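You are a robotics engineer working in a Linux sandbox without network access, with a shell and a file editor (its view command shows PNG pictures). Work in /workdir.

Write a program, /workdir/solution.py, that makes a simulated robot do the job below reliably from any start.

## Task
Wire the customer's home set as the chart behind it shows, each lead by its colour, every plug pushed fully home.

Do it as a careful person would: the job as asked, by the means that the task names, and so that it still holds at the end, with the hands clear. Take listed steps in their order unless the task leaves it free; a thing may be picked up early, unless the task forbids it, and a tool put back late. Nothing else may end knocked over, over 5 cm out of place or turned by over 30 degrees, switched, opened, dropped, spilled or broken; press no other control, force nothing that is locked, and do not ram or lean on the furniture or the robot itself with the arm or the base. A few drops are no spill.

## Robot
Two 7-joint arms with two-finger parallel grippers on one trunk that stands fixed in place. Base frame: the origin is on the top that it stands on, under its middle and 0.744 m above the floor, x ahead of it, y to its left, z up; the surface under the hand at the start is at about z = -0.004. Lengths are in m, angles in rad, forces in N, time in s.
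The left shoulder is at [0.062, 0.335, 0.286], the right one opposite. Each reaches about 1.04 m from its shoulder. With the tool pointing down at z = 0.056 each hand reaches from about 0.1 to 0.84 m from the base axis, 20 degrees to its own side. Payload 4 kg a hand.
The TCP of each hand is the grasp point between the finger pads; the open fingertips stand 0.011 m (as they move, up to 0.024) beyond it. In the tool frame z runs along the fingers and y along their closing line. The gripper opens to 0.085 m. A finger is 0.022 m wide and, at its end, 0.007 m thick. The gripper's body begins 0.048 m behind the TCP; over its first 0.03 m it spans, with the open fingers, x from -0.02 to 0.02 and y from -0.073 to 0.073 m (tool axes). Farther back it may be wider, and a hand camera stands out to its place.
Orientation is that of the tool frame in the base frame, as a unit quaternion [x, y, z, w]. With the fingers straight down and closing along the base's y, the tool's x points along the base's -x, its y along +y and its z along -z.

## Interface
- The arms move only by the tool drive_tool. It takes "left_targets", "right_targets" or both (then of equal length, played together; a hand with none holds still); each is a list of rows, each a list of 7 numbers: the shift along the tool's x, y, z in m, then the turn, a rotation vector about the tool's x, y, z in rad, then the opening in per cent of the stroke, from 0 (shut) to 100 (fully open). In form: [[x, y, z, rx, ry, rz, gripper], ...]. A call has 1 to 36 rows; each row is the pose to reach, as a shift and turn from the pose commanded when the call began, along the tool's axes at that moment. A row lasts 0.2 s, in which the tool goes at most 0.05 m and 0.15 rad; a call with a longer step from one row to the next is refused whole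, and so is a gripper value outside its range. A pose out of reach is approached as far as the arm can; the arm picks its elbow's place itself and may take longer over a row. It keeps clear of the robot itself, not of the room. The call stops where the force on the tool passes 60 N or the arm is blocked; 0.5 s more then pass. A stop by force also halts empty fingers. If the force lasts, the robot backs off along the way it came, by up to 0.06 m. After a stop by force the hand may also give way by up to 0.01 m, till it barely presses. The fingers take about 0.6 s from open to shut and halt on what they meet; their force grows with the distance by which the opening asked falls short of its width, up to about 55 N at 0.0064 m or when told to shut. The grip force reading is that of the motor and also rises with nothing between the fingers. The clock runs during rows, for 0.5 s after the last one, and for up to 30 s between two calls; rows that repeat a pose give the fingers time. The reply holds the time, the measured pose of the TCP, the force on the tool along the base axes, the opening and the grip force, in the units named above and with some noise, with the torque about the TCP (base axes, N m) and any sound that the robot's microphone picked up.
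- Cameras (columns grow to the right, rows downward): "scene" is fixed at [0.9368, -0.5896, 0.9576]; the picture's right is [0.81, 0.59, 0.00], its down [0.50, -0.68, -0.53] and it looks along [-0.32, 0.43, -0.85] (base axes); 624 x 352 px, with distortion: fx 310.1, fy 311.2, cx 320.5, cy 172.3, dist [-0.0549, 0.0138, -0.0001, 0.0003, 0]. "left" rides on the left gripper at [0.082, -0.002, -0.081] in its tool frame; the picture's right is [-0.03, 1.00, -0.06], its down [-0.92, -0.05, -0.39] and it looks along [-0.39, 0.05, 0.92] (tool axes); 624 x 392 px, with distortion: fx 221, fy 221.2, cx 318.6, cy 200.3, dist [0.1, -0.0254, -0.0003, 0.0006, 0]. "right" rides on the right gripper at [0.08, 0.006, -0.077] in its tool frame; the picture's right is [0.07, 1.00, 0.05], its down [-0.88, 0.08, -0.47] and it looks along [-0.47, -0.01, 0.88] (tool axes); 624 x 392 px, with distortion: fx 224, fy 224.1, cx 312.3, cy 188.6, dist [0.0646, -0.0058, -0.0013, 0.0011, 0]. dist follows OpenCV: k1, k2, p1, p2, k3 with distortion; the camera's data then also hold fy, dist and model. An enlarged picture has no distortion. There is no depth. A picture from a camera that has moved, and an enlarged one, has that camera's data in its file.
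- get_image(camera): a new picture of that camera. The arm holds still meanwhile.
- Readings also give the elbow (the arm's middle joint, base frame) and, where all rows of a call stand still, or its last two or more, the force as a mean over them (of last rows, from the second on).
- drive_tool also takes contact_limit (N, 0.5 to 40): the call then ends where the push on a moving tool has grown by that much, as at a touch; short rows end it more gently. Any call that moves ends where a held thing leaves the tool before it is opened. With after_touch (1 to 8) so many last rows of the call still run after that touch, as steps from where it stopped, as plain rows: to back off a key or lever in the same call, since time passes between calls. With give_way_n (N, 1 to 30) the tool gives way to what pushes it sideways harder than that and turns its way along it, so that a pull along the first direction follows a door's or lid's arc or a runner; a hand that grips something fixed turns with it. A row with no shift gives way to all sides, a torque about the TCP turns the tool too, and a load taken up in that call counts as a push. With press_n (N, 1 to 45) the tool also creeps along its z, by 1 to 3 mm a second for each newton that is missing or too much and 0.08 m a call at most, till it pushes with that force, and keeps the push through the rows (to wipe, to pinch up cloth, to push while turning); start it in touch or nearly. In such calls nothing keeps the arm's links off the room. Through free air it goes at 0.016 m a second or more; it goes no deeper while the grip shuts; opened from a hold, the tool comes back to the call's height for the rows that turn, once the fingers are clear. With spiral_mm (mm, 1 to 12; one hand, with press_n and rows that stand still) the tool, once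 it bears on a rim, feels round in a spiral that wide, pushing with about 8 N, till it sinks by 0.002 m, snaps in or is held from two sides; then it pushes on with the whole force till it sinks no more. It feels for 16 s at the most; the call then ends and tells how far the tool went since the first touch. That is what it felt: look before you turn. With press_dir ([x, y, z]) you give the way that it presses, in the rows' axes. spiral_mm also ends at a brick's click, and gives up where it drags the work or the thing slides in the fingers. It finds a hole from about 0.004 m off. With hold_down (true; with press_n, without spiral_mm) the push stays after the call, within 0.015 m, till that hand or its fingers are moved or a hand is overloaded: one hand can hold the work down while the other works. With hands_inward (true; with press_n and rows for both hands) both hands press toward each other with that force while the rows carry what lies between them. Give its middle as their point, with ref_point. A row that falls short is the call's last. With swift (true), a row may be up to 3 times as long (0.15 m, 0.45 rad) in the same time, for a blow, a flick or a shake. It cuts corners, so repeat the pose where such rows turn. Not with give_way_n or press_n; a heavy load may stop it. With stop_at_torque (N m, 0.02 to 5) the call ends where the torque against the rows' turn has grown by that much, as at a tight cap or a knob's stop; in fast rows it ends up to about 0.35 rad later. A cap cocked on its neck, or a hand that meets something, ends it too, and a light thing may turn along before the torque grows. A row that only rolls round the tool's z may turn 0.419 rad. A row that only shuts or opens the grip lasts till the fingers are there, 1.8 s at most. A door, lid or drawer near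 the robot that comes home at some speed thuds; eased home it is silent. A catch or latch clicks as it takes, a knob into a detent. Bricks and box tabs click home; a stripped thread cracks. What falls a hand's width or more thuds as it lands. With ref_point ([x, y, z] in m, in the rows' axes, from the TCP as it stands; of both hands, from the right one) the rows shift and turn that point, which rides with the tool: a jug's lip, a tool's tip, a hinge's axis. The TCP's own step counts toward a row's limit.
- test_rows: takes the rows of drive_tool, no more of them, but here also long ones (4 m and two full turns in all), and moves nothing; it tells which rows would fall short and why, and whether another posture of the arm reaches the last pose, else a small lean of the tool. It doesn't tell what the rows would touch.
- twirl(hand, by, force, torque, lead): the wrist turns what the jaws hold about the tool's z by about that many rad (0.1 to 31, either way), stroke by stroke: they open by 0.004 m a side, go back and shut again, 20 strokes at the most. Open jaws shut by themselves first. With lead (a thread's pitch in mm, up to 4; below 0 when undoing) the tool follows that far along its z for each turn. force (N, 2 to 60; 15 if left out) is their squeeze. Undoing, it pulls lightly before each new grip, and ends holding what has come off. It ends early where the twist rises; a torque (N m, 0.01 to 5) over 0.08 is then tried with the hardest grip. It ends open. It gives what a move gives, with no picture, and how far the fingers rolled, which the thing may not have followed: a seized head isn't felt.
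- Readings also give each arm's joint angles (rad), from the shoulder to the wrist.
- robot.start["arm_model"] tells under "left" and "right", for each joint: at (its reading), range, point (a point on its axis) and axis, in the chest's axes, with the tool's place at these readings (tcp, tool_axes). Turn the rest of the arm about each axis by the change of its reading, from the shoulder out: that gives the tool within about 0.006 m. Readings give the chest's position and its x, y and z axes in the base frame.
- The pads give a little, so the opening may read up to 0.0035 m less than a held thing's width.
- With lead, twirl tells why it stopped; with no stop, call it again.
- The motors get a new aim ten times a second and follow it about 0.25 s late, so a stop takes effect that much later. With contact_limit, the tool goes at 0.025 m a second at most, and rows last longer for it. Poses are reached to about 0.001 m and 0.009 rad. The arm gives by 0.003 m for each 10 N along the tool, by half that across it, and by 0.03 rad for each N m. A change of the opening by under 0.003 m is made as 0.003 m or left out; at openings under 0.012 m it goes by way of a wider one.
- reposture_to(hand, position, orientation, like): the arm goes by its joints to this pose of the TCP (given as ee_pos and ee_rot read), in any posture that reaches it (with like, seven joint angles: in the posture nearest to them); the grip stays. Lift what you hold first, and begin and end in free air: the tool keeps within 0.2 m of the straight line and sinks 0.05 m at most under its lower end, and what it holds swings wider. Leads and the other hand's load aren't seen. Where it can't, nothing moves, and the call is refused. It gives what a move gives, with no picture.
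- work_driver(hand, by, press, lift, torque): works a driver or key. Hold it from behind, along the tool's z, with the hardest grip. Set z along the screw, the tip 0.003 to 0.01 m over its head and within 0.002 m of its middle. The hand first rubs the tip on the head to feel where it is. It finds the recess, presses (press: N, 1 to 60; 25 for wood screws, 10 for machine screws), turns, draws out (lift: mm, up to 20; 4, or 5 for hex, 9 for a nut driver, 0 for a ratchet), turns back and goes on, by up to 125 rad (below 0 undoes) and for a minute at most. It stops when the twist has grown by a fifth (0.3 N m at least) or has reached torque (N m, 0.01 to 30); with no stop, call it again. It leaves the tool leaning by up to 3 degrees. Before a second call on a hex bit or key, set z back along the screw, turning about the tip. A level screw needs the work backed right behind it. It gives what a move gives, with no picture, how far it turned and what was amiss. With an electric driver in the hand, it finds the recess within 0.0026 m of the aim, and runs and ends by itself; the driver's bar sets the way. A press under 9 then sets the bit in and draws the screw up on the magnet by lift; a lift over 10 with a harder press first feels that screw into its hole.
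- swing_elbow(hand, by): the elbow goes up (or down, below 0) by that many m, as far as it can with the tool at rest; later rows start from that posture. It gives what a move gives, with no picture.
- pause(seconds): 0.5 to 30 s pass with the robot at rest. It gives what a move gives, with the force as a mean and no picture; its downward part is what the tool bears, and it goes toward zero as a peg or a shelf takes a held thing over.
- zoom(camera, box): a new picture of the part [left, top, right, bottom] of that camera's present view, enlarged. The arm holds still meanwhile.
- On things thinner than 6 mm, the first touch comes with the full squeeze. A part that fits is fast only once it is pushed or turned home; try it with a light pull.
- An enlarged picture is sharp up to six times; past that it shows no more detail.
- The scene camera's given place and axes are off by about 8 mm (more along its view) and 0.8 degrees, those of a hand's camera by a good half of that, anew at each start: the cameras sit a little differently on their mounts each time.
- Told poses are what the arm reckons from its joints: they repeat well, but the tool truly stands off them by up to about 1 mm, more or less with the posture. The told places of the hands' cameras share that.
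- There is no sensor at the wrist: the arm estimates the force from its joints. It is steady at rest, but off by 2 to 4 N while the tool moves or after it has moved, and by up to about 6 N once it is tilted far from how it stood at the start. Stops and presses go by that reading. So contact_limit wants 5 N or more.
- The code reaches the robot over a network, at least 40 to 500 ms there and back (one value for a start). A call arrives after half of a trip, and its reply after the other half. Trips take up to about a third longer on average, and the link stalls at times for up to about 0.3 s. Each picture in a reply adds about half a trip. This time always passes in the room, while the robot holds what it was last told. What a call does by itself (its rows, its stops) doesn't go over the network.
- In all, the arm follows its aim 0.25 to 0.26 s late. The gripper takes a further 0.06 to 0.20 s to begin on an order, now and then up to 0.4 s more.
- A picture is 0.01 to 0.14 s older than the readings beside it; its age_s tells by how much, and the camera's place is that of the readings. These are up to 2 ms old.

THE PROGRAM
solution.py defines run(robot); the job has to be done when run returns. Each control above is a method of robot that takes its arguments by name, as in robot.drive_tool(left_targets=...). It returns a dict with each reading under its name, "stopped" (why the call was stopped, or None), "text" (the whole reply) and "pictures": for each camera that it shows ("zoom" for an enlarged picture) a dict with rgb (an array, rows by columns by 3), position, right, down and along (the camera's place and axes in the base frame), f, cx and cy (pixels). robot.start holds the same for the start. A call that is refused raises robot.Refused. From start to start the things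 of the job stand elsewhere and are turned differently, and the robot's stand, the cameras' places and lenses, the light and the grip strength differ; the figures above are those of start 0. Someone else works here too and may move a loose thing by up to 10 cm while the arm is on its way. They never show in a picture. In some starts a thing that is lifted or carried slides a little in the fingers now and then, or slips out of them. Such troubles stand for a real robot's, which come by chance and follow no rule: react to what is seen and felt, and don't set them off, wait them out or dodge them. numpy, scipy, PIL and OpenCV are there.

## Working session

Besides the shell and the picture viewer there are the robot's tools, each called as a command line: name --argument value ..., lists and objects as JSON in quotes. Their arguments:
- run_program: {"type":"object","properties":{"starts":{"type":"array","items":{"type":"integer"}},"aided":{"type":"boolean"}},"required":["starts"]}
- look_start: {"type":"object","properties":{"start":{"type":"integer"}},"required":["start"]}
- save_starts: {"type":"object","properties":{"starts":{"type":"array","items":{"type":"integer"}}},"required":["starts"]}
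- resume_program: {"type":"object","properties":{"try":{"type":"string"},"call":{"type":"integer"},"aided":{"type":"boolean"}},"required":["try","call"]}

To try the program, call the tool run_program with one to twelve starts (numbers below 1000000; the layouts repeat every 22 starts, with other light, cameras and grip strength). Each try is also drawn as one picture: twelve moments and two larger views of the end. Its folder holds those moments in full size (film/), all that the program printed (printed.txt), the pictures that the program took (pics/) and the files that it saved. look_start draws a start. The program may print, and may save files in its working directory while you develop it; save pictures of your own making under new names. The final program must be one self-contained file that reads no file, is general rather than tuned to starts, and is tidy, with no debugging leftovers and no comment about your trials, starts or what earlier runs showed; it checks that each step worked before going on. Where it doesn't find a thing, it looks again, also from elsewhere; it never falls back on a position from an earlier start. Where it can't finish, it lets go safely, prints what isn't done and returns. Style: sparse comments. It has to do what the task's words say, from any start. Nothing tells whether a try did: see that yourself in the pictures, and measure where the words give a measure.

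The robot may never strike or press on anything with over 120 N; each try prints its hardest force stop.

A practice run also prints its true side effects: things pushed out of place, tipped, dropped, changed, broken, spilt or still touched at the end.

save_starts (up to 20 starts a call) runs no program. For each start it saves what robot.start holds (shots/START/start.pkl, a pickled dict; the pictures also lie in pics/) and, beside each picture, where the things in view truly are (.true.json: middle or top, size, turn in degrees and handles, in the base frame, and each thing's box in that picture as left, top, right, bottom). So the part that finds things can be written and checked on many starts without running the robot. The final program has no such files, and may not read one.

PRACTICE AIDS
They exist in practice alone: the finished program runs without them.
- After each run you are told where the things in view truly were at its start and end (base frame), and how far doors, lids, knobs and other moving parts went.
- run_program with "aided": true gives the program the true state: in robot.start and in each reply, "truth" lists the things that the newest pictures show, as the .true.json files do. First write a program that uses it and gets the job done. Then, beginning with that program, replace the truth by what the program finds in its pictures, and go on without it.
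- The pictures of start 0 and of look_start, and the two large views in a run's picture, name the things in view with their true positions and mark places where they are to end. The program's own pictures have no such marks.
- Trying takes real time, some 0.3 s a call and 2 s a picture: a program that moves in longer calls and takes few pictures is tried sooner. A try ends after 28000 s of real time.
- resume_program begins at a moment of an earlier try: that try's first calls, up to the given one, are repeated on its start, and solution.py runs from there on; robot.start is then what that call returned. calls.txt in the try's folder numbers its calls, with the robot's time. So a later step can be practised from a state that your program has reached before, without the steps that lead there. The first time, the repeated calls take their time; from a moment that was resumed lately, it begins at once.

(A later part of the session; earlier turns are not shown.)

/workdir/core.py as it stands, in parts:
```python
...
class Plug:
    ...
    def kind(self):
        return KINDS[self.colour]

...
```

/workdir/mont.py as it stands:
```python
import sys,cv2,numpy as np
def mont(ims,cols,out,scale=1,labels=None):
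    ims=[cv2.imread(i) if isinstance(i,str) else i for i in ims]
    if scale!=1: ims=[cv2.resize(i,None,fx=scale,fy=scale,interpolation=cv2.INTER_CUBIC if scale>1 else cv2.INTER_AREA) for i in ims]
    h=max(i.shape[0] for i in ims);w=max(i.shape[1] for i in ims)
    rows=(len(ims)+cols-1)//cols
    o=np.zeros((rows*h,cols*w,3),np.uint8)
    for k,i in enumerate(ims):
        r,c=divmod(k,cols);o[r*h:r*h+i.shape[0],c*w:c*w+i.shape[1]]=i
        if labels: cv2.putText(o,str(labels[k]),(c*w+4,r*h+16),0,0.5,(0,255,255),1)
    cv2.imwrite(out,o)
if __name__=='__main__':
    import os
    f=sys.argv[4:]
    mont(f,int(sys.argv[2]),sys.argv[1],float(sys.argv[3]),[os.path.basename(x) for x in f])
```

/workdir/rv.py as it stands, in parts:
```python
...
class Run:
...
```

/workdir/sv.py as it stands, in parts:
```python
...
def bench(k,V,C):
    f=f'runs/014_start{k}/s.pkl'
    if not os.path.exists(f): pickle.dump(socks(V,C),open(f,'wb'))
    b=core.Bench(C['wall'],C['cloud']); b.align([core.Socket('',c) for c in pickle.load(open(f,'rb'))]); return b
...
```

```bash
cd /workdir && cat src/h_grasp.py src/g_lead.py; cat rv.py
```

```text
# Grasps

WIDEST_TURN = 2.1


def trace_cable(points, start):
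    """Thins the points seen of a cable; gives each its heading and its distance along the cable from start."""
    flat = points[:, :2] @ [1, 1j]
    near = np.abs(np.unique(np.round(flat / 0.007))[:, None] * 0.007 - flat) < 0.009
    weights = near / near.sum(1, keepdims=True)
    offsets = flat - (weights @ flat)[:, None]
    moment = (weights * offsets ** 2).sum(1)
    slim = np.abs(moment) > np.maximum(0.65 * (weights * np.abs(offsets) ** 2).sum(1), 0.003 ** 2)
    nodes = np.r_[start[:2] @ [1, 1j], weights @ flat]
    gaps = np.abs(nodes[:, None] - nodes)
    distances = dijkstra(gaps + 8 * np.maximum(gaps - 0.014, 0), indices=0)[1:]
    return list(zip((weights @ points)[slim], np.angle(moment[slim]) / 2, distances[slim]))


class Relief:
    """How high the leads lie around a spot on a plug's cable, the plug itself left out."""

    PIXEL = 0.0005

    def __init__(self, bench, spot, plug, views, others):
        span = np.arange(-0.09, 0.09, self.PIXEL)
        plan = grid(np.r_[spot[:2], bench.table], np.eye(3)[1], span, np.eye(3)[0], span)
        self.corner, self.table = plan[0, 0, :2], bench.table
        levels, unknown, seen = np.arange(CABLE / 2, 0.036, CABLE), 63, []
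        for view in views:
            maps = colour_maps(view, bench)
            code = np.uint8(sum(~(maps[colour] < 0.5) << bit for bit, colour in enumerate(COLOURS)))
            code[bench.local(view.ground(bench.table))[0] < 0.003] = 0
            code[plug.mask(view, 0.001)] = unknown
            seen.append([cv2.remap(code, np.float32(view.project(plan + z * UP)), None,
                                   cv2.INTER_NEAREST, borderValue=unknown) for z in levels])
        agreed = np.bitwise_and.reduce(seen) * ((np.array(seen) != unknown).sum(0) > 1)
        support = ndimage.gaussian_filter(np.float32(agreed > 0), (0, 8, 8))
        agreed *= support >= ndimage.maximum_filter1d(support, 7, 0)
        tops = np.float32(levels + CABLE / 2)[:, None, None]
        self.heights = ndimage.grey_opening((tops * (agreed > 0)).max(0), 3)
        own = agreed >> COLOURS.index(plug.colour) & 1
        self.foreign = ndimage.grey_opening((tops * (agreed > 0) * (1 - own)).max(0), 5)
        own = (tops * own).max(0)[::2, ::2]
        self.cable = trace_cable((plan[::2, ::2] + (own[..., None] - CABLE / 2) * UP)[own > 0], spot)
        for other in others:
            for part in map(other.place, other.kind.parts()):
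                hull = cv2.convexHull(np.int32(np.round((part[:, :2] - self.corner) / self.PIXEL)))
                cover = cv2.fillConvexPoly(np.zeros_like(self.heights), hull, part[:, 2].max() - bench.table)
                self.heights, self.foreign = np.maximum([self.heights, self.foreign], cover)
        self.padded = ndimage.grey_dilation(self.heights, 5)

    def at(self, layer, points):
        cells = np.round((points[..., :2] - self.corner) / self.PIXEL).astype(int).clip(0, len(layer) - 1)
        return layer[cells[..., 1], cells[..., 0]] + self.table

    def bycatch(self, point, heading, half):
        """How surely fingers that far to each side of a point would take another lead along."""
        gap = grid(point, level(heading), np.arange(-0.014, 0.012, 0.001),
                   level(heading + np.pi / 2), np.arange(-half, half, 0.001))
        beside, above = self.at(self.foreign, gap) > point[2] - 0.004, self.at(self.heights, gap) > point[2] + 0.016
        return min(beside.sum() / 40, 1) + min(above.sum() / 40, 1)


@dataclass
class Grasp:
    pose: np.ndarray
    plug: Plug
    width: float
    opening: float
    square: bool  # square on the body's rear, as plugging in needs it
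    cost: float = 0.0

    @property
    def tip(self):
        return self.pose[:3] + finger_reach(self.width) * axes_of(self.pose)[:, 2]

    @property
    def widest(self):
        """The most that the fingers may stay open by with nothing else between them."""
        plug, (length, width, height) = self.plug, self.plug.kind.body
        if np.isclose(self.width, CABLE):
            return 0.009 if np.linalg.norm(self.tip - plug.tail) < 0.02 else 0.0048
        if abs(np.sin(self.pose[5] - plug.heading)) > 0.5:
            return np.hypot(length, width) + 0.002
        return np.hypot(width, height) if abs(np.sin(2 * plug.state[5])) > 0.5 else width + 0.0018

    def closed(self):
        """The grasp once the fingers have turned the plug square to themselves."""
        plug, across = replace(self.plug, state=self.plug.state.copy()), axes_of(self.pose)[:, 1]
        pivot = [(self.tip - plug.state[:3]) @ plug.axes[:, 0], 0, 0]
        plug.state[3] += wrap(2 * (np.arctan2(across[0], -across[1]) - plug.heading)) / 2
        if self.square:
            plug.state[5] = -across[2]
        plug.state[:3] += self.plug.place(pivot) - plug.place(pivot)
        plug.state[:3] += across * (across @ (self.pose[:3] - plug.state[:3]))
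        return replace(self, plug=plug)

    def hand_for(self, goal):
        swing = goal.axes @ self.plug.axes.T
        point = goal.state[:3] + swing @ (self.pose[:3] - self.plug.state[:3])
        return pose_of(point, swing @ axes_of(self.pose))

    def plug_at(self, pose):
        swing = axes_of(pose) @ axes_of(self.pose).T
        point = pose[:3] + swing @ (self.plug.state[:3] - self.pose[:3])
        angles = Rotation.from_matrix(swing @ self.plug.axes).as_euler("ZYX")
        return Plug(self.plug.colour, np.r_[point, angles, self.plug.state[6]])


def hands_on(plugs, headings, tilt, leanings):
    """Rough poses of a hand that holds each of the plugs."""
    return [hand_pose(plug.place([0.02, 0, 0.02]) - 0.02 * tilt * level(leaning), heading, tilt, leaning)
            for plug, heading, leaning in zip(plugs, headings, leanings)]


def plug_sites(plug):
    """Where the fingers could close: point, heading, the two lines they would press on, square, cost."""
    def flanks(start, end, width, height):
        width, height = (height, width) if plug.on_side else (width, height)
        shoulder = 0 if plug.kind.socket == "round" else height / 2 - 0.0025
        return upright.place(grid(shoulder * UP, np.eye(3)[1], width * np.array([-0.5, 0.5]),
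                                  np.eye(3)[0], np.arange(start + 0.001, end, 0.002)))

    upright = plug.turned(plug.state[4], wrap(4 * plug.state[5]) / 4)
    body, nose = flanks(0, *plug.kind.body), flanks(-plug.kind.nose[0], 0, *plug.kind.nose[1:])
    level_enough = not plug.on_side and abs(plug.state[4]) < 0.3
    for behind, cost in ((0.018, 0), (0.021, 0.03), (0.015, 0.05), (0.024, 0.2), (0.028, 0.4),
                         (0.011, 0.1), (0.004, 0.2), (-0.004, 0.5), (0.032, 0.6), (-0.013, 1.5)):
        for askew in (0, -0.3, 0.3, -0.6, 0.6, -0.85, 0.85):
            yield (plug.place([behind, 0, 0]), plug.heading + askew, body if behind > -0.01 else nose,
                   level_enough and 0.014 < behind < (0.025 if askew else 0.03) and abs(askew) < 0.7,
                   cost + abs(askew) + 0.7 * (abs(askew) > 0.7))


def cable_sites(relief, spot):
    for point, heading, distance in relief.cable:
        if 0.004 < distance < 0.06 and point[2] < spot[2] + 0.009:
            point = np.r_[point[:2], max(point[2] - CABLE, relief.table + CABLE / 2)]
            flanks = grid(point + 0.0015 * UP, level(heading + np.pi / 2), CABLE * np.array([-0.5, 0.5]),
                          level(heading), np.arange(-0.018, 0.018, 0.0005))
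            for askew in (0, -0.45, 0.45, -0.8, 0.8):
                yield point, heading + askew, flanks, False, 0.5 + 5 * distance + abs(askew)


def fingertips(gap):
    """Points on the underside of the open fingers, from the middle between their tips."""
    ys = np.r_[np.linspace(-0.0015, 0.007, 7), 0.01, 0.014, 0.017] + gap / 2
    zs = np.r_[np.zeros(7), -0.008, -0.012, -0.027]
    return np.array([(x, side * y, z) for x in np.linspace(-0.011, 0.011, 13)
                     for y, z in zip(ys, zs) for side in (-1, 1)])


def possible_grasps(plug, sites, relief, whim):
    """Grasps from above, each as deep as what lies around allows."""
    pitch, roll = np.reshape(np.meshgrid((-0.2, -0.1, 0, 0.08, 0.15, 0.21, 0.26, 0.3, 0.37, 0.45, 0.55, 0.68),
                                         (0, -0.13, 0.13, -0.27, 0.27)), (2, -1))
    solid = plug.place(np.vstack([np.linspace(part, part[::-1] * [1, 0, 0] + part * [0, 1, 1], 8).reshape(-1, 3)
                                  for part in plug.kind.parts()]))
    for point, heading, flanks, square, cost in sites:
        if abs(wrap(heading)) > WIDEST_TURN:
            heading, square = heading + np.pi, False
        tools = Rotation.from_euler("ZXY", np.c_[0 * roll + heading, roll, -pitch]).as_matrix() * [1, -1, -1]
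        width = np.linalg.norm(flanks[0, 0] - flanks[1, 0])
        near = (np.vstack([solid, *flanks]) - point) @ turn(heading * UP)
        half = np.abs(near[(np.abs(near[:, :2]) < (0.0125, 0.03)).all(1), 1]).max(initial=width / 2)
        cost += whim()
        for play, risk in ((0.003, 0), (0.0016, 0.15)):
            risk += 1.5 * relief.bycatch(point, heading, half + play)
            tips = fingertips(2 * (half + play)) @ tools.swapaxes(1, 2)
            drop = np.minimum(point[2] + tips[..., 2].min(1) - relief.table - 0.0004, 0.0055)
            ends = point - (drop / tools[:, 2, 2])[:, None] * tools[:, :, 2]
            tips += ends[:, None]
            lift, safe_lift = (np.maximum(relief.at(layer, tips) - tips[..., 2], 0).max(1)
                               for layer in (relief.heights, relief.padded))
            lift = np.where(safe_lift < 0.005, safe_lift, lift)
            ends[:, 2] += lift
            on_pad = (flanks - ends[:, None, None]) @ tools[:, None]
            between = np.abs(on_pad[..., 0]) < 0.0105
            bite = np.sort(-on_pad[..., 2] * between)[..., -3].min(1)
            depth, covered = drop - lift, between[:, 0].sum(1)
            costs = cost + risk + 30 * lift + 0.6 * np.minimum((safe_lift - lift) / 0.006, 1)
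            costs += np.clip(1 - bite / 0.004, 0, 1) + 1.5 * np.abs(roll) + 0.6 * np.abs(pitch - 0.06)
            points = ends - finger_reach(width) * tools[:, :, 2]
            for i in np.flatnonzero((bite > 0.001) & (np.abs(roll) * half < 0.0028)):
                firm = square and not roll[i] and abs(pitch[i]) < 0.4 and depth[i] > (0.002 if covered[i] > 5 else 0.004)
                yield Grasp(pose_of(points[i], tools[i]), plug, width, 2 * (half + play), firm, costs[i])


# Leads. A place on the table is a complex number: distance from the devices + i * distance along the row.

CABLE, CABLE_LENGTH, STRIDE = 0.004, 0.375, 0.005


def nearest_view(views, plugs):
    middle = np.mean([plug.place([0.1, 0, 0]) for plug in plugs], 0)
    return min(views, key=lambda view: np.linalg.norm(view.eye - middle))


def apparent(view, bench, point):
    return bench.place(on_level(view.eye, point, bench.table + CABLE / 2))


def follow_cable(view, bench, plug, mate=None):
    """Beam search for the apparent places of a cable, from a plug's tail to its mate's."""
    def outlet(plug):
        tail = apparent(view, bench, plug.tail)
        return tail, STRIDE * np.exp(1j * np.angle(tail - apparent(view, bench, plug.middle)))

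    maps = colour_maps(view, bench)
    likely = np.maximum(cv2.GaussianBlur(maps[plug.colour], (0, 0), 1.2), 0.55 * np.max([maps[c] for c in COLOURS], 0))
    (start, way), (goal, back) = outlet(plug), outlet(mate or plug)
    paths, costs, best = np.array([[start - way, start]]), np.zeros(1), (np.inf, None)
    bends = np.linspace(-0.6, 0.6, 11)
    for left in np.arange(CABLE_LENGTH, -0.05, -STRIDE):
        ways = np.outer(paths[:, -1] - paths[:, -2], np.exp(1j * bends))
        ends = paths[:, -1:] + ways
        seen = view.sample(bench.spot(ends, CABLE / 2), likely)
        seen = np.where(np.isfinite(seen) & (ends.real > -0.01), seen, 0.55)
        costs, ends, ways = (costs[:, None] + 0.8 - seen + 2 * bends ** 2).ravel(), ends.ravel(), ways.ravel()
        short, askew = np.abs([ends - goal, ways + back]) * bool(mate)
        order = np.argsort(costs + 300 * np.maximum(short - left - 0.03, 0))
        cells = np.round(ends / 0.004) + np.pi * np.round(np.angle(ways) / 0.3)
        kept = order[first_of_each(cells[order])[:1000]]
        final = (costs + (left / 0.02) ** 2 + 300 * short + 400 * askew)[kept]
        paths, costs = np.c_[paths[kept // len(bends)], ends[kept]], costs[kept]
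        if final.min() < best[0]:
            best = final.min(), paths[final.argmin(), 1:]
    return best[1]


class Floor:
    """Where the leads run and how they cross.

    covers[a, b] tells that lead a lies on lead b somewhere; links[a, b] sums the signs of their
    crossings, and is beyond 1 or -1 where they are hooked into each other.
    """

    def __init__(self, bench, views, loose):
        self.bench, self.traces, self.strands = bench, {}, {}
        self.plugs = {s: loose.get(s) or bench.seated(s) for s in bench.sockets if s.filled or s in loose}
        leads = [tuple(socket for socket in self.plugs if socket.colour == colour) for colour in COLOURS]
        for lead in filter(None, leads):
            view = nearest_view(views, [self.plugs[socket] for socket in lead])
            places, heights = self.course(view, lead)
            places += (bench.place(view.eye) - places) * (heights - CABLE / 2) / bench.local(view.eye)[2]
            points = bench.spot(places, heights)
            self.strands.update(zip(lead, (points, points[::-1])))
        self.covers, self.links = np.zeros((len(leads),) * 2, bool), np.zeros((len(leads),) * 2, np.int8)
        for a, b in itertools.combinations(np.flatnonzero([*map(len, leads)]), 2):
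            first, second = (bench.place(self.strands[leads[k][0]]).imag for k in (a, b))
            if np.abs(first[:, None] - second).min() < 0.01:
                view = nearest_view(views, [self.plugs[socket] for socket in leads[a] + leads[b]])
                self.covers[a, b], self.covers[b, a], self.links[a, b] = self.relate(view, leads[a], leads[b])
        self.links += self.links.T

    def course(self, view, lead):
        """Apparent places and likely heights along a lead, from one plug's front to the other's."""
        plugs = [self.plugs[socket] for socket in lead]
        if (view, lead) not in self.traces:
            self.traces[view, lead] = follow_cable(view, self.bench, *plugs)
        first, last = ([apparent(view, self.bench, plug.place([x, 0, 0])) for x in np.arange(0, 0.034, STRIDE)]
                       for plug in plugs)
        places = np.r_[first, self.traces[view, lead], last[::-1]]
        sag = np.interp(STRIDE * np.arange(len(places)), (0.04, 0.15), (1, 0))
        rises = [self.bench.local(plug.middle)[2] - CABLE / 2 for plug in plugs]
        return places, CABLE / 2 + np.dot(rises, [sag, sag[::-1]])

    def relate(self, view, *leads):
        """Whether the first lead lies on the second, the second on the first, and their link."""
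        def extended(lead):
            # Each plug is taken as lifted and drawn straight in, so that all ends stand in one row.
            places, heights = self.course(view, lead)
            middles = self.bench.place(np.array([self.plugs[socket].middle for socket in lead]))
            inner, row = 1j * places[[0, -1]].imag - 0.1, 1j * middles.imag - 0.2
            lifted = np.maximum(heights[[0, -1]], 0.015) + 0.01 * middles.real
            return (np.r_[row[0], inner[0], places, inner[1], row[1]],
                    np.r_[lifted[[0, 0]], heights[:-1], lifted[[1, 1]]])

        (a, a_heights), (b, b_heights) = map(extended, leads)
        da, db, apart = np.diff(a)[:, None], np.diff(b), b[:-1] - a[:-1, None]
        sense = (da.conj() * db).imag + 1e-15
        on_a, on_b = (apart.conj() * db).imag / sense, (apart.conj() * da).imag / sense
        i, j = np.nonzero((np.floor(on_a) == 0) & (np.floor(on_b) == 0))
        real = (np.minimum(i, j) > 1) & (i < len(a) - 3) & (j < len(b) - 3)
        if not real.any():
            return False, False, 0
        maps, reach = colour_maps(view, self.bench), np.linspace(-0.4, 0.4, 5)
        probes = (a[i] + on_a[i, j] * da[i, 0])[:, None] + np.c_[da[i] * reach, db[j, None] * reach]
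        votes = view.sample(self.bench.spot(probes, CABLE / 2), maps[leads[0][0].colour] - maps[leads[1][0].colour])
        votes = np.where(real, np.nan_to_num(votes).mean(1), np.sign(a_heights[i] - b_heights[j]))
        on_top = votes + 0.3 * np.sign(votes[real].sum()) > 0
        return on_top[real].any(), (~on_top[real]).any(), np.sign(sense[i, j]) @ np.where(on_top, 1, -1)

    def half(self, socket):
        """The places of a socket's plug and of the half of the lead next to it."""
        return self.bench.place(np.array_split(self.strands[socket], 2)[0])

    def crowding(self, colour, places):
        return sum(hindrance(self.half(s), s.filled, places) for s in self.strands if s.colour != colour)


def hindrance(strand, plugged, places):
    """How much a plug with its half of a lead bars the fingers from a plug at each of the places."""
    strand = np.complex64(strand)[..., None]
    tall = over(0.1 if plugged else 0.04, np.abs(strand - strand[..., :1, :]), 0.03)
    return ((1.3 + 4 * tall) * over(0.018 + 0.01 * tall, np.abs(strand - np.complex64(places)), 0.024)).max(-2)


# run viewer: load(dir) -> R with .views (each has .n, .truth), .notes, .bench ; attempts
import core,lg,numpy as np,sys,warnings,cv2
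from core import *
from sv import seg,draw,BGR
from mont import mont
warnings.simplefilter('ignore'); np.set_printoptions(precision=3,suppress=True,linewidth=220); core.note=lambda *a,**k:None
def obj(v):
    if isinstance(v,list): return [obj(x) for x in v]
        d={k:obj(x) for k,x in v.items() if k!='__c'}
        if '__c' not in v: return d
        c=getattr(core,v['__c']); o=c.__new__(c); o.__dict__.update(d); return o
    return v
class Run:
    def __init__(s,name):
        s.name=name; s.L=lg.read('runs/'+name); s.ev=[]; st=s.L[0][2]; s.views=[]; s.bench=None
        for n,kw,r in s.L:
            if n=='note':
                r=obj(r); r['n']=st.get('n'); r['st']=st; s.ev.append((kw,r))
                if kw=='mapped': s.bench=r['bench']; s.wall=r['wall']; s.mounts=r['mounts']; s.map=r
            elif n=='zoom' and 'refused' not in r:
                h=kw['camera']; v=View(r['pictures']['zoom'],np.zeros(6),Arm(None,h,st).pose,st[h+'_grip_width']); v.arm=h; v.truth=r.get('truth'); v.n=r['n']; v.st=st
                v.box=kw['box']
                if s.ev and s.ev[-1][0]=='view' and s.views[-1].box==v.box:
                    if np.median(s.views[-1].rgb)<np.median(v.rgb): continue
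                    s.views.pop(); s.ev.pop()
                s.views.append(v); s.ev.append(('view',v))
            elif 'refused' not in r: st=r; s.ev.append(('call',dict(r,kw=kw,name=n)))
        if s.bench:
            for v in s.views: v.remount(s.mounts[v.arm])
            s.casts={h:colour_cast([v for v in s.views if v.arm==h and v.n<=s.map['n'] and v.hand[2]<0.2],s.bench) for h in s.mounts}
            for v in s.views: v.cast=s.casts[v.arm]; v.cut_out=None
        s.att=[]; cur=None; pend=[]
        for w,r in s.ev:
            if w in('survey','again','final'):
                cur={w:r,'n':r['n'],'over':pend[-4:],'views':[],'push':[],'calls':[],'ev':[]}
                if s.att and w=='survey': s.att[-1]['views']=s.att[-1]['views'][:-4]
                s.att.append(cur)
            elif w=='view':
                pend.append(r)
                if cur: cur['views'].append(r)
            elif cur and w=='call': cur['calls'].append(r)
            elif cur and w=='push': cur['push'].append(r)
            elif cur: cur[w]=r; r['view']=pend[-1]
            if cur: cur['ev'].append((w,r))
    def loc(s,p): return '(%d,%d|%d)'%(*(1000*np.array(s.bench.local(p.middle)[:2])),np.degrees(wrap(p.heading-s.bench.heading)))
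    def plain(s,i):
        a=s.att[i]; P=a['push']
        return 'attempt' in a and 'trouble' not in a and 'caught' not in a and 'snag' not in a and P and P[-1]['snapped'] and sum(r['asked']==0 for r in P)==1 and len(P)<=8 and a['seated']['off'][0]<0.0016 and a['seated']['score']>0.5 and not any('leant' in c['text'] for c in a['calls'])
    def short(s,i):
        a=s.att[i]; return '%s%d:%d'%(a['attempt']['plug'].colour[:3],a['attempt']['socket'],[r['asked'] for r in a['push'] if r['snapped']][0])
    def line(s,i):
        a=s.att[i]; mm=lambda v:','.join('%.1f'%x for x in np.atleast_1d(1000*v))
        t='%d n%d'%(i,a['n'])+(' miss%d'%a['survey']['missing'] if a.get('survey',{}).get('missing') else '')
        if 'again' in a: t+=' AGAIN %d'%a['again']['socket']
        if 'attempt' in a: r=a['attempt']; t+=' %s %s%s s%.1f>%d%s'%(r['arm'][0],r['plug'].colour,s.loc(r['plug']),r['plug'].score,r['socket'],'' if r['free'] else '!%d'%(1000*(np.imag(r['place']) if np.ndim(r['place'])==0 else r['place'][1])))
        if 'inspected' in a: p=a['inspected']['plug']; t+=' i%.1f z%d'%(p.score,round(1000*s.bench.local(p.middle)[2]))
        if 'grasp' in a: g=a['grasp']['grasp']; t+=' %s c%.1f t%.2f'%('SQ' if g.square else 'st%d'%(g.width*1000)+(s.loc(a['goal']['goal']) if 'goal' in a else ''),g.cost,np.hypot(*g.pose[3:5]))
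        if 'haul' in a: t+=' HAUL%d(%d,%d)'%(1000*a['haul']['distance'],*(1000*np.array(s.bench.local(a['haul']['spot'])[:2])))
        if 'snag' in a: t+=' SNAG'
        if 'tow' in a: t+=' TOW%d'%(1000*a['tow']['height'])
        if 'inspected' in a and abs(a['inspected']['plug'].state[5])>0.5: t+=' ROLL%.1f'%a['inspected']['plug'].state[5]
        if 'caught' in a: t+=' CAUGHT%s'%a['caught']['force']
        if 'hover' in a and (a['hover']['score']<0.5 or np.abs(a['hover']['shift'][:2]).max()>0.0015): t+=' h%.2f[%s]'%(a['hover']['score'],mm(a['hover']['shift'][:2]))
        if 'touch' in a: t+=' touch'+mm(a['touch']['short'])
        if 'grip' in a: t+=' w'+mm(a['grip']['width'])
        for w,r in a['ev']:
            if w=='inhand': t+=' ih%.2f[%s]'%(r['score'],mm(r['off']))
        if a['push']: t+=' P '+' '.join('%s/%d%s'%(mm(r['gap']),r['force'],'*'*r['snapped']) for r in a['push'] if r.get('asked',1))
        if 'final' in a: S=[r for w,r in a['ev'] if w=='seated']; t+=' FINAL min%.2f gap%s'%(min(r['score'] for r in S),mm(np.percentile([r['off'][0] for r in S],[0,100]))) if S else ' FINAL'
        elif 'seated' in a: t+=' seat%.1f[%s]'%(a['seated']['score'],mm(a['seated']['off']))
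        if any('leant' in c['text'] for c in a['calls']): t+=' LEANT'
        if 'trouble' in a: t+=' !! '+a['trouble']['why'][:60]+a['trouble'].get('error','')
        return t
def calls(R,a,b):
    for w,r in R.ev:
        if w=='call' and a<=r['n']<=b:
            h=r['kw'].get('hand') or ('left' if 'left_targets' in r['kw'] else 'right'); A=Arm(None,h,r)
            print(r['n'],r['name'][:5],h[0],r['clock'],np.round(A.pose,4),r[h+'_force'],r[h+'_grip_width'],np.round(r[h+'_joint angles'],1),str(lg.extra(r))[:110])
if __name__=='__main__':
    import glob
    for n in [x for a in sys.argv[1:] if a[0]!='-' for x in sorted(glob.glob('runs/'+(a if '_' in a else a+'_*')),key=lambda x:int(x.split('start')[1]))]:
        R=Run(n[5:]); print('==',n[5:],'L%d'%(int(n.split('start')[1])%22),'cpu',[round(r['cpu']) for w,r in R.ev if w not in('view','call')][-1:],'t',[r['clock'] for w,r in R.ev if w=='call'][-1:],' '.join(R.short(i) for i in range(len(R.att)) if R.plain(i)),open(n+'/printed.txt').read().replace('Not done: the','ND').replace('plug is not home in socket','').replace('\n',' ')[:300])
        seen={}
        for i,a in enumerate(R.att):
            if R.plain(i): continue
            if '-t' in sys.argv and not ({'trouble','haul','caught','final','again','snag','tow'}&set(a) or a['push'] or 'ROLL' in R.line(i)): continue
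            key=('attempt' in a and a['attempt']['socket'],a.get('trouble',{}).get('why',i)); seen[key]=seen.get(key,0)+1
            if seen[key]<=2: print(R.line(i))
        print('   n',len(R.att),{k:v for k,v in seen.items() if v>2})
```

```bash
cd /workdir && cat t17.py; cat > t70.py <<'E'
from rv import *
import glob,pickle
from multiprocessing import Pool
def one(n):
    try: R=Run(n[5:])
    except Exception as e: return n+' '+repr(e)
    if not R.bench: return n
    W=[];S=[];side=[]
    for i,a in enumerate(R.att):
        if 'grip' in a and 'inspected' in a and 'grasp' in a:
            p=a['inspected']['plug']; g=a['grasp']['grasp']
            if p.kind.socket=='square' and g.width>0.012:
                if a['push'] and a['push'][-1]['snapped']: W.append(a['grip']['width']); S.append(p.state[6])
                else: side.append((i,round(1000*a['grip']['width'],1),round(p.state[5],1),round(p.state[6],2)))
    w=1000*np.median(W)
    return '%s len %.4f w %.2f (%.2f..%.2f) ratio %.3f fit %.3f+-%.3f'%(n[5:],R.bench.length,w,1000*min(W),1000*max(W),(w+0.2)/14.6,np.mean(S),np.std(S))+' '+str([tuple(map(float,s)) for s in side if s[1]<w-0.6 or abs(s[2])>1])
if __name__=='__main__':
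    for l in Pool(4).imap(one,sorted(glob.glob('runs/02[0-6]_*'))): print(l)
E
nproc; time python t70.py
```

```text
# offline replay of survey + planner on a logged run: t17.py RUN:START:attempts
from rv import *
import time
def job(R,i=None):
    j=Job.__new__(Job); j.wall=R.wall; j.bench=b=R.bench; j.setbacks=[]; j.phantoms=[]; j.tries=collections.Counter(); j.chance=np.random.default_rng(0); b.sizes=[1.]
    j.arms=[Arm(None,n,R.L[0][2]) for n in('left','right')]
    for a in j.arms: a.wall=j.wall; a.sockets={s:s.centre for s in b.sockets if a.serves(s.centre)}
    j.notes={}; core.note=lambda w,**k:j.notes.update({w:k})
    j.share_out()
    if not hasattr(R,'spare'): R.spare=j.spare_places()
    j.spare=R.spare
    if i is not None:
        for s,f in zip(b.sockets,R.att[i]['survey']['filled']): s.filled=f
        V=list(R.att[i]['over']); j.go=lambda *a:None
        for a in j.arms: a.look=lambda *x:V.pop(0)
        j.survey()
    return j
def show(P): return ' '.join('%d%s'%(n,'' if pl else '>%d'%round(g.imag*100)) for n,g,pl in P)
def rel(C,L): return ' '.join('%s%s%s'%(COLOURS[a][:3],'#%d'%L[a,b] if abs(L[a,b])>1 else '=' if C[a,b] and C[b,a] else '>' if C[a,b] else '<',COLOURS[b][:3]) for a,b in itertools.combinations(range(6),2) if C[a,b] or C[b,a])
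def items(args):
    for x in args:
        n,k,*r=x.split(':')
        for k in k.split(','):
            R=Run(n+'_start'+k)
            for i in (map(int,r[0].split(',')) if r else [0]): yield R,i
if __name__=='__main__':
  for R,i in items(sys.argv[1:]):
    t0=time.time(); j=job(R,i); t=time.time(); s,arm,place,plugging=j.choose(); t1=time.time(); P=j.notes['plan']
    print(R.name[9:],'L%d'%(int(R.name[9:])%22),i,arm.name[0],len(P['plan']),'c%.1f'%P['cost'],show(P['plan']),'|',rel(P['covers'],P['links']),'REM',np.flatnonzero(P['remote']),[(p.colour,R.loc(p)) for p in j.loose.values() if not p.score],np.round([t-t0,t1-t]),flush=True)
2
020_start44 len 0.7338 w 14.00 (14.00..14.00) ratio 0.973 fit 0.950+-0.011 [(19.0, 12.3, -0.3, 0.97), (21.0, 12.0, -1.3, 0.97), (22.0, 12.0, -1.3, 0.97), (24.0, 12.3, -1.5, 0.96), (25.0, 12.3, -1.5, 0.96)]
runs/020_start46
020_start48 len 0.7341 w 13.90 (13.90..13.90) ratio 0.966 fit 0.960+-0.009 []
020_start50 len 0.7345 w 13.70 (13.70..14.00) ratio 0.952 fit 0.945+-0.010 []
020_start51 len 0.7349 w 14.40 (14.40..14.40) ratio 1.000 fit 0.991+-0.009 []
020_start53 len 0.7335 w 14.60 (14.50..14.70) ratio 1.014 fit 1.004+-0.009 []
020_start54 len 0.7344 w 14.90 (14.90..14.90) ratio 1.034 fit 1.006+-0.005 []
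020_start55 len 0.7342 w 14.40 (14.40..14.40) ratio 1.000 fit 0.984+-0.011 []
020_start56 len 0.7341 w 14.40 (14.40..14.80) ratio 1.000 fit 0.999+-0.007 []
020_start59 len 0.7337 w 14.50 (14.50..14.50) ratio 1.007 fit 1.005+-0.009 []multiprocessing.pool.RemoteTraceback: 
"""
Traceback (most recent call last):
  File "/workdir/t70.py", line 16, in one
    return '%s len %.4f w %.2f (%.2f..%.2f) ratio %.3f fit %.3f+-%.3f'%(n[5:],R.bench.length,w,1000*min(W),1000*max(W),(w+0.2)/14.6,np.mean(S),np.std(S))+' '+str([tuple(map(float,s)) for s in side if s[1]<w-0.6 or abs(s[2])>1])
                                                                                                    ~~~^^^
ValueError: min() iterable argument is empty
"""

The above exception was the direct cause of the following exception:

Traceback (most recent call last):
  File "/workdir/t70.py", line 18, in <module>
    for l in Pool(4).imap(one,sorted(glob.glob('runs/02[0-6]_*'))): print(l)
             ~~~~~~~~~~~~^^^^^^^^^^^^^^^^^^^^^^^^^^^^^^^^^^^^^^^^^
ValueError: min() iterable argument is empty

real	0m5.184s
user	0m7.771s
sys	0m1.708s
```

```bash
cd /workdir && sed -i 's/    w=1000\*np.median(W)/    if not W: return n\n    w=1000*np.median(W)/; s/Pool(4)/Pool(2)/' t70.py && time python t70.py | cut -c1-220
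```

```text
020_start44 len 0.7338 w 14.00 (14.00..14.00) ratio 0.973 fit 0.950+-0.011 [(19.0, 12.3, -0.3, 0.97), (21.0, 12.0, -1.3, 0.97), (22.0, 12.0, -1.3, 0.97), (24.0, 12.3, -1.5, 0.96), (25.0, 12.3, -1.5, 0.96)]
runs/020_start46
020_start48 len 0.7341 w 13.90 (13.90..13.90) ratio 0.966 fit 0.960+-0.009 []
020_start50 len 0.7345 w 13.70 (13.70..14.00) ratio 0.952 fit 0.945+-0.010 []
020_start51 len 0.7349 w 14.40 (14.40..14.40) ratio 1.000 fit 0.991+-0.009 []
020_start53 len 0.7335 w 14.60 (14.50..14.70) ratio 1.014 fit 1.004+-0.009 []
020_start54 len 0.7344 w 14.90 (14.90..14.90) ratio 1.034 fit 1.006+-0.005 []
020_start55 len 0.7342 w 14.40 (14.40..14.40) ratio 1.000 fit 0.984+-0.011 []
020_start56 len 0.7341 w 14.40 (14.40..14.80) ratio 1.000 fit 0.999+-0.007 []
020_start59 len 0.7337 w 14.50 (14.50..14.50) ratio 1.007 fit 1.005+-0.009 []
runs/020_start64
020_start65 len 0.7336 w 14.80 (14.80..14.80) ratio 1.027 fit 1.010+-0.011 []
021_start66 len 0.7343 w 14.00 (14.00..14.00) ratio 0.973 fit 0.949+-0.010 []
021_start67 len 0.7332 w 14.80 (14.80..14.80) ratio 1.027 fit 1.009+-0.007 []
021_start68 len 0.7324 w 14.80 (14.50..14.80) ratio 1.027 fit 0.960+-0.014 []
021_start69 len 0.7336 w 14.40 (14.40..14.40) ratio 1.000 fit 0.979+-0.009 []
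021_start71 len 0.7343 w 14.40 (14.40..14.40) ratio 1.000 fit 0.990+-0.008 []
021_start74 len 0.7346 w 14.80 (14.80..14.80) ratio 1.027 fit 1.009+-0.011 []
021_start76 len 0.7340 w 14.90 (14.90..14.90) ratio 1.034 fit 0.999+-0.008 [(35.0, 12.7, -1.3, 1.01), (36.0, 12.7, -1.3, 1.02)]
021_start79 len 0.7345 w 14.50 (14.50..14.90) ratio 1.007 fit 0.996+-0.015 [(48.0, 12.9, 1.4, 0.98)]
021_start80 len 0.7357 w 14.10 (14.10..14.10) ratio 0.979 fit 0.964+-0.006 []
021_start86 len 0.7325 w 14.50 (14.50..14.50) ratio 1.007 fit 0.986+-0.012 []
runs/022_start15
runs/022_start2
022_start21 len 0.7334 w 14.80 (14.80..14.80) ratio 1.027 fit 0.992+-0.000 []
runs/022_start7
runs/023_start2
023_start21 len 0.7334 w 14.80 (14.80..14.80) ratio 1.027 fit 1.003+-0.000 []
023_start7 len 0.7347 w 14.50 (14.50..14.50) ratio 1.007 fit 0.967+-0.000 []
024_start101 len 0.7339 w 14.40 (14.40..14.40) ratio 1.000 fit 0.996+-0.011 []
024_start103 len 0.7325 w 14.30 (14.30..14.80) ratio 0.993 fit 0.991+-0.011 [(9.0, 0.0, -0.0, 0.93), (12.0, 0.0, -0.0, 0.93), (29.0, 0.0, 0.0, 1.02), (30.0, 0.0, 0.0, 1.01), (42.0, 0.0, -0.0, 0.91)]
024_start104 len 0.7343 w 14.80 (14.80..14.80) ratio 1.027 fit 1.017+-0.009 []
024_start105 len 0.7335 w 14.30 (14.30..14.30) ratio 0.993 fit 0.992+-0.008 []
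024_start109 len 0.7345 w 14.90 (14.90..15.20) ratio 1.034 fit 1.014+-0.008 []
024_start89 len 0.7349 w 14.70 (14.70..14.70) ratio 1.021 fit 1.010+-0.010 [(3.0, 0.0, -0.0, 1.01)]
024_start90 len 0.7342 w 14.30 (14.30..14.70) ratio 0.993 fit 0.996+-0.010 []
024_start95 len 0.7342 w 14.30 (14.30..14.30) ratio 0.993 fit 0.987+-0.006 []
024_start96 len 0.7338 w 14.80 (14.80..14.80) ratio 1.027 fit 1.004+-0.011 []
024_start98 len 0.7334 w 14.80 (14.80..14.80) ratio 1.027 fit 1.018+-0.011 []
025_start122 len 0.7341 w 14.40 (14.40..14.80) ratio 1.000 fit 1.001+-0.007 []
025_start123 len 0.7341 w 14.40 (14.40..14.40) ratio 1.000 fit 0.989+-0.009 []
025_start125 len 0.7336 w 14.40 (14.40..14.80) ratio 1.000 fit 1.001+-0.007 []
025_start128 len 0.7346 w 14.80 (14.80..14.80) ratio 1.027 fit 0.999+-0.010 []
025_start129 len 0.7341 w 14.30 (14.30..14.30) ratio 0.993 fit 0.989+-0.009 []
025_start131 len 0.7333 w 14.80 (14.80..14.80) ratio 1.027 fit 1.005+-0.011 []
026_start132 len 0.7348 w 14.00 (14.00..14.00) ratio 0.973 fit 0.952+-0.007 []
026_start133 len 0.7349 w 14.80 (14.80..14.80) ratio 1.027 fit 1.003+-0.010 []
026_start134 len 0.7336 w 14.40 (14.40..14.40) ratio 1.000 fit 0.995+-0.006 []
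026_start135 len 0.7343 w 14.40 (14.40..14.40) ratio 1.000 fit 0.986+-0.008 []
026_start136 len 0.7330 w 13.90 (13.90..13.90) ratio 0.966 fit 0.960+-0.009 []
026_start137 len 0.7339 w 14.40 (14.40..14.40) ratio 1.000 fit 0.985+-0.010 []
026_start138 len 0.7347 w 14.10 (14.10..14.10) ratio 0.979 fit 0.945+-0.008 []
026_start139 len 0.7345 w 14.50 (14.50..14.50) ratio 1.007 fit 0.986+-0.008 []
026_start140 len 0.7345 w 14.90 (14.90..14.90) ratio 1.034 fit 1.012+-0.011 []
026_start141 len 0.7349 w 14.70 (14.40..14.70) ratio 1.021 fit 1.001+-0.015 []
real	0m16.319s
user	0m29.556s
sys	0m1.257s
```

```bash
cd /workdir && python rv.py 026_start133 | cut -c1-200; python rv.py -t 026_start132 026_start135 026_start140 025_start128 | cut -c1-260
```

```text
== 026_start133 L1 cpu [494] t [3125.0] whi11:22 red5:16 red4:16 gre2:36 yel9:22 gre0:22 bla3:28 bla1:22 yel6:22 blu8:22 blu7:22 
0 n93 r blue(117,377|34) s0.9>8!480 i0.8 z6 st14(34,479|3) c1.7 t0.37 w14.8
1 n130 r red(94,477|-19) s0.6>4!220 i0.5 z6 st14(38,270|-1) c2.8 t0.47 w15.6
2 n165 r green(91,169|-14) s0.8>0!100 i0.8 z6 st14(61,100|-4) c4.0 t0.26 w14.8
3 n200 l white(138,660|2) s0.9>10!680 i0.9 z6 st20(61,681|0) c1.7 t0.37 TOW319 w20.5
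4 n248 r red(38,266|25) s0.8>4!180 i0.7 z7 st3(34,209|10) c2.2 t0.15 w1.9
6 n341 miss1 l yellow(110,643|-28) s0.7>9!600 i0.7 z6 st14(64,600|-2) c2.0 t0.21 TOW319 w14.8
7 n383 r black(53,6|-173) s0.8>1!60 i0.8 z5 st11(64,57|2) c1.8 t0.08 w11.8
8 n410 r blue(99,233|153) s0.8>8!420 i0.6 z6 st4(60,387|76) c2.1 t0.08 w1.9
9 n445 l red(86,454|-69) s0.9>5!360 i0.8 z9 st14(67,362|-6) c3.5 t0.37 w14.8
12 n578 l yellow(92,547|-10) s0.7>6!480 i0.7 z6 st14(46,480|0) c1.6 t0.21 w14.8
13 n624 r black(63,57|-8) s1.0>1!-19 i0.8 z5 st4(70,-18|-4) c3.9 t0.21 w7.2
14 n655 r black(106,147|-25) s0.9>3!60 i0.8 z5 st11(64,60|-2) c1.6 t0.30 w11.8
16 n729 r yellow(46,480|-8) s0.8>6!520 i0.7 z6 st14(41,518|0) c1.7 t0.30 w14.8
18 n816 r black(64,60|1) s1.0>3 i0.8 z5 st4(106,138|48) c4.2 t0.37 HAUL30(117,57) w2.3
19 n850 r green(49,107|18) s0.9>0!80 i0.8 z5 st14(65,79|1) c1.5 t0.08 w14.8
20 n879 r black(77,0|42) s0.9>1!120 i0.9 z5 st11(52,120|4) c1.7 t0.26 w11.8
21 n913 l white(53,681|-3) s0.9>10 i1.0 z5 SQ c0.0 t0.08 w20.5 ih0.84[-0.8] P 8.5/12 8.6/18 8.5/9 8.6/14 6.3/9 5.1/14 4.0/21 3.9/27 1.5/29 -0.1/32* -0.1/27* seat1.0[0.4,-0.1]
22 n970 r black(80,175|-175) s0.8>3!220 i0.5 z5 st11(52,215|0) c1.9 t0.15 h0.49[-0.5,0.5] w11.8
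23 n997 r blue(45,394|-109) s0.5>8!480 i0.5 z8 HAUL100(-14,290) ROLL-0.7 !! the fingers cannot get at it
24 n1023 l yellow(42,518|-21) s0.6>6!480 !! it is not where it seemed to be
28 n1174 r blue(45,394|-110) s0.5>8!480 i0.4 z8 st11(56,470|-161) c7.9 t0.30 ROLL-0.7 w12.5
29 n1210 l blue(68,482|170) s0.7>7!420 i0.5 z16 st14(82,415|-77) c1.6 t0.21 h0.47[0.1,0.3] w14.8
30 n1254 r blue(78,403|-123) s0.8>7!400 i0.8 z8 st14(67,373|-77) c1.9 t0.26 w14.8
31 n1285 miss1 l yellow(43,516|-22) s0.5>6!480 i0.5 z6 st14(34,480|-4) c1.3 t0.08 h0.43[-0.2,0.0] w14.8
32 n1321 r blue(71,375|-109) s0.4>7!380 i0.5 z14 st14(50,399|-20) c2.0 t0.20 ROLL-0.6 w14.8
33 n1351 r blue(64,403|-107) s0.8>7!400 i0.8 z9 st14(67,371|-12) c1.5 t0.16 h0.89[-1.8,0.6] w14.8
36 n1473 l blue(70,462|-81) s0.8>7 i0.6 z5 st4(18,454|-9) c2.1 t0.30 w3.0
37 n1511 l blue(29,441|-51) s0.8>7!480 i0.8 z6 st3 c1.5 t0.26 touch5.4 !! the fingers met something
38 n1539 r blue(28,441|-51) s0.8>7!480 i0.7 z5 st3(84,397|-5) c1.9 t0.30 w2.7
39 n1570 r blue(64,370|37) s0.9>7 i0.8 z7 st14(89,396|3) c1.2 t0.29 w14.8
41 n1636 FINAL min0.65 gap-0.8,0.4
   n 42 {}
== 026_start132 L0 cpu [253] t [1875.6] blu8:22 bla3:28 gre2:22 bla1:36 red4:28 red5:22 yel6:16 whi11:28 whi10:22 gre0:28 yel9:22 blu7:22 
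15 n593 r yellow(22,450|10) s1.0>9 i0.9 z7 st4(62,396|-34) c4.8 t0.37 HAUL50(94,450) w2.0
16 n625 r yellow(27,391|1) s0.9>9!440 i0.8 z7 st3(72,439|1) c4.9 t0.30 HAUL30(78,390) h0.00[-1.2,0.5] w2.5
19 n728 l blue(24,496|-30) s0.7>7 i0.6 z7 st14(96,420|0) c2.5 t0.00 SNAG w14.3 seat1.1[-0.2,-0.3] !! the left arm was stopped: stopped in row 2 (left hand): the 
21 n792 l blue(23,500|-33) s0.7>7 i0.6 z7 SQ c1.1 t0.08 SNAG w14.0 ih0.54[3.9] seat1.1[-0.4,-0.6] !! the left arm was stopped: stopped in row 2 (left hand): the 
23 n869 l blue(22,503|-30) s0.8>7 i0.8 z7 st3(91,451|-36) c4.0 t0.21 HAUL60(89,461) w2.8
25 n927 FINAL min0.74 gap-0.8,0.3
   n 26 {}
== 026_start135 L3 cpu [283] t [1920.8] red4:28 yel9:22 whi10:28 gre2:28 gre0:22 whi11:22 red5:28 blu8:22 blu7:16 yel6:22 bla3:22 bla1:28 
0 n90 l white(86,713|32) s1.0>11!740 i0.9 z7 st20(65,744|3) c1.6 t0.15 TOW319 w19.9
8 n371 r black(75,36|-70) s1.0>3 i0.7 z7 SQ c0.1 t0.10 w11.2 ih0.37[-0.8] P 8.2/15 8.2/18 8.5/10 8.4/15 8.1/9 8.1/16 8.5/9 8.5/15 8.4/8 8.4/14 seat0.1[2.1,-0.5] !! it does not enter the socket
17 n679 r black(39,130|-80) s0.9>1!100 i0.8 z5 st4 c2.1 t0.08 w0.0 !! the fingers closed to 0.0000 m
23 n884 FINAL min0.75 gap-1.0,-0.4
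   n 24 {}
== 026_start140 L8 cpu [280] t [2013.4] gre2:28 bla3:22 red4:22 whi11:46 bla1:22 gre0:22 whi10:22 yel9:22 yel6:22 blu7:16 red5:22 
9 n363 l white(48,698|-10) s1.0>11 i1.0 z8 SQ c0.0 t0.08 w20.5 ih0.79[0.4] P 8.0/8 7.6/14 8.0/8 7.6/16 8.0/12 7.4/18 10.2/13 10.1/19 7.9/9 7.5/13 seat0.1[5.9,0.2] !! it does not enter the socket
18 n692 r blue(34,387|-1) s0.8>8 i0.8 z5 SQ c0.0 t0.08 w14.9 ih0.68[-0.2] P 4.8/6 1.0/9 -0.8/17* -0.8/19* seat0.5[0.2,0.0]
22 n835 FINAL min0.54 gap-1.4,0.4
   n 23 {}
== 025_start128 L18 cpu [340] t [2100.3] gre0:22 gre2:36 bla1:28 bla3:22 red4:22 red5:28 yel9:16 yel6:22 blu8:16 blu7:22 whi11:28 
1 n117 miss2 r green(183,172|17) s0.8>0!40 i0.8 z6 st14(65,39|1) c1.8 t0.55 TOW320 w14.8
3 n180 miss2 l yellow(104,637|-32) s0.6>9 i0.7 z6 SQ c1.1 t0.21 h0.09[-0.0,0.1] !! it has moved
21 n765 l white(28,747|-10) s0.6>10 i0.5 z5 SQ c0.0 t0.08 w20.9 ih0.40[-0.1] P 5.4/8 3.7/11 -0.6/14* -0.6/21* seat0.5[-0.5,-0.1]
23 n842 l white(59,801|-32) s0.6>11 !! it is not where it seemed to be
24 n859 miss1 l white(-30,964|-83) s0.0>11!740 i0.0 z5 HAUL30(-23,914) !! the fingers cannot get at it
25 n882 miss1 l white(70,790|-32) s0.0>11 i0.5 z7 SQ c0.5 t0.08 w20.9 ih0.73[-1.6] P 7.5/7 7.2/15 7.1/10 7.0/15 7.6/11 7.4/14 9.7/11 9.7/15 7.5/9 7.3/16 seat0.0[5.1,0.4] !! it does not enter the socket
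27 n968 FINAL min0.56 gap-1.1,-0.2
   n 28 {}
```

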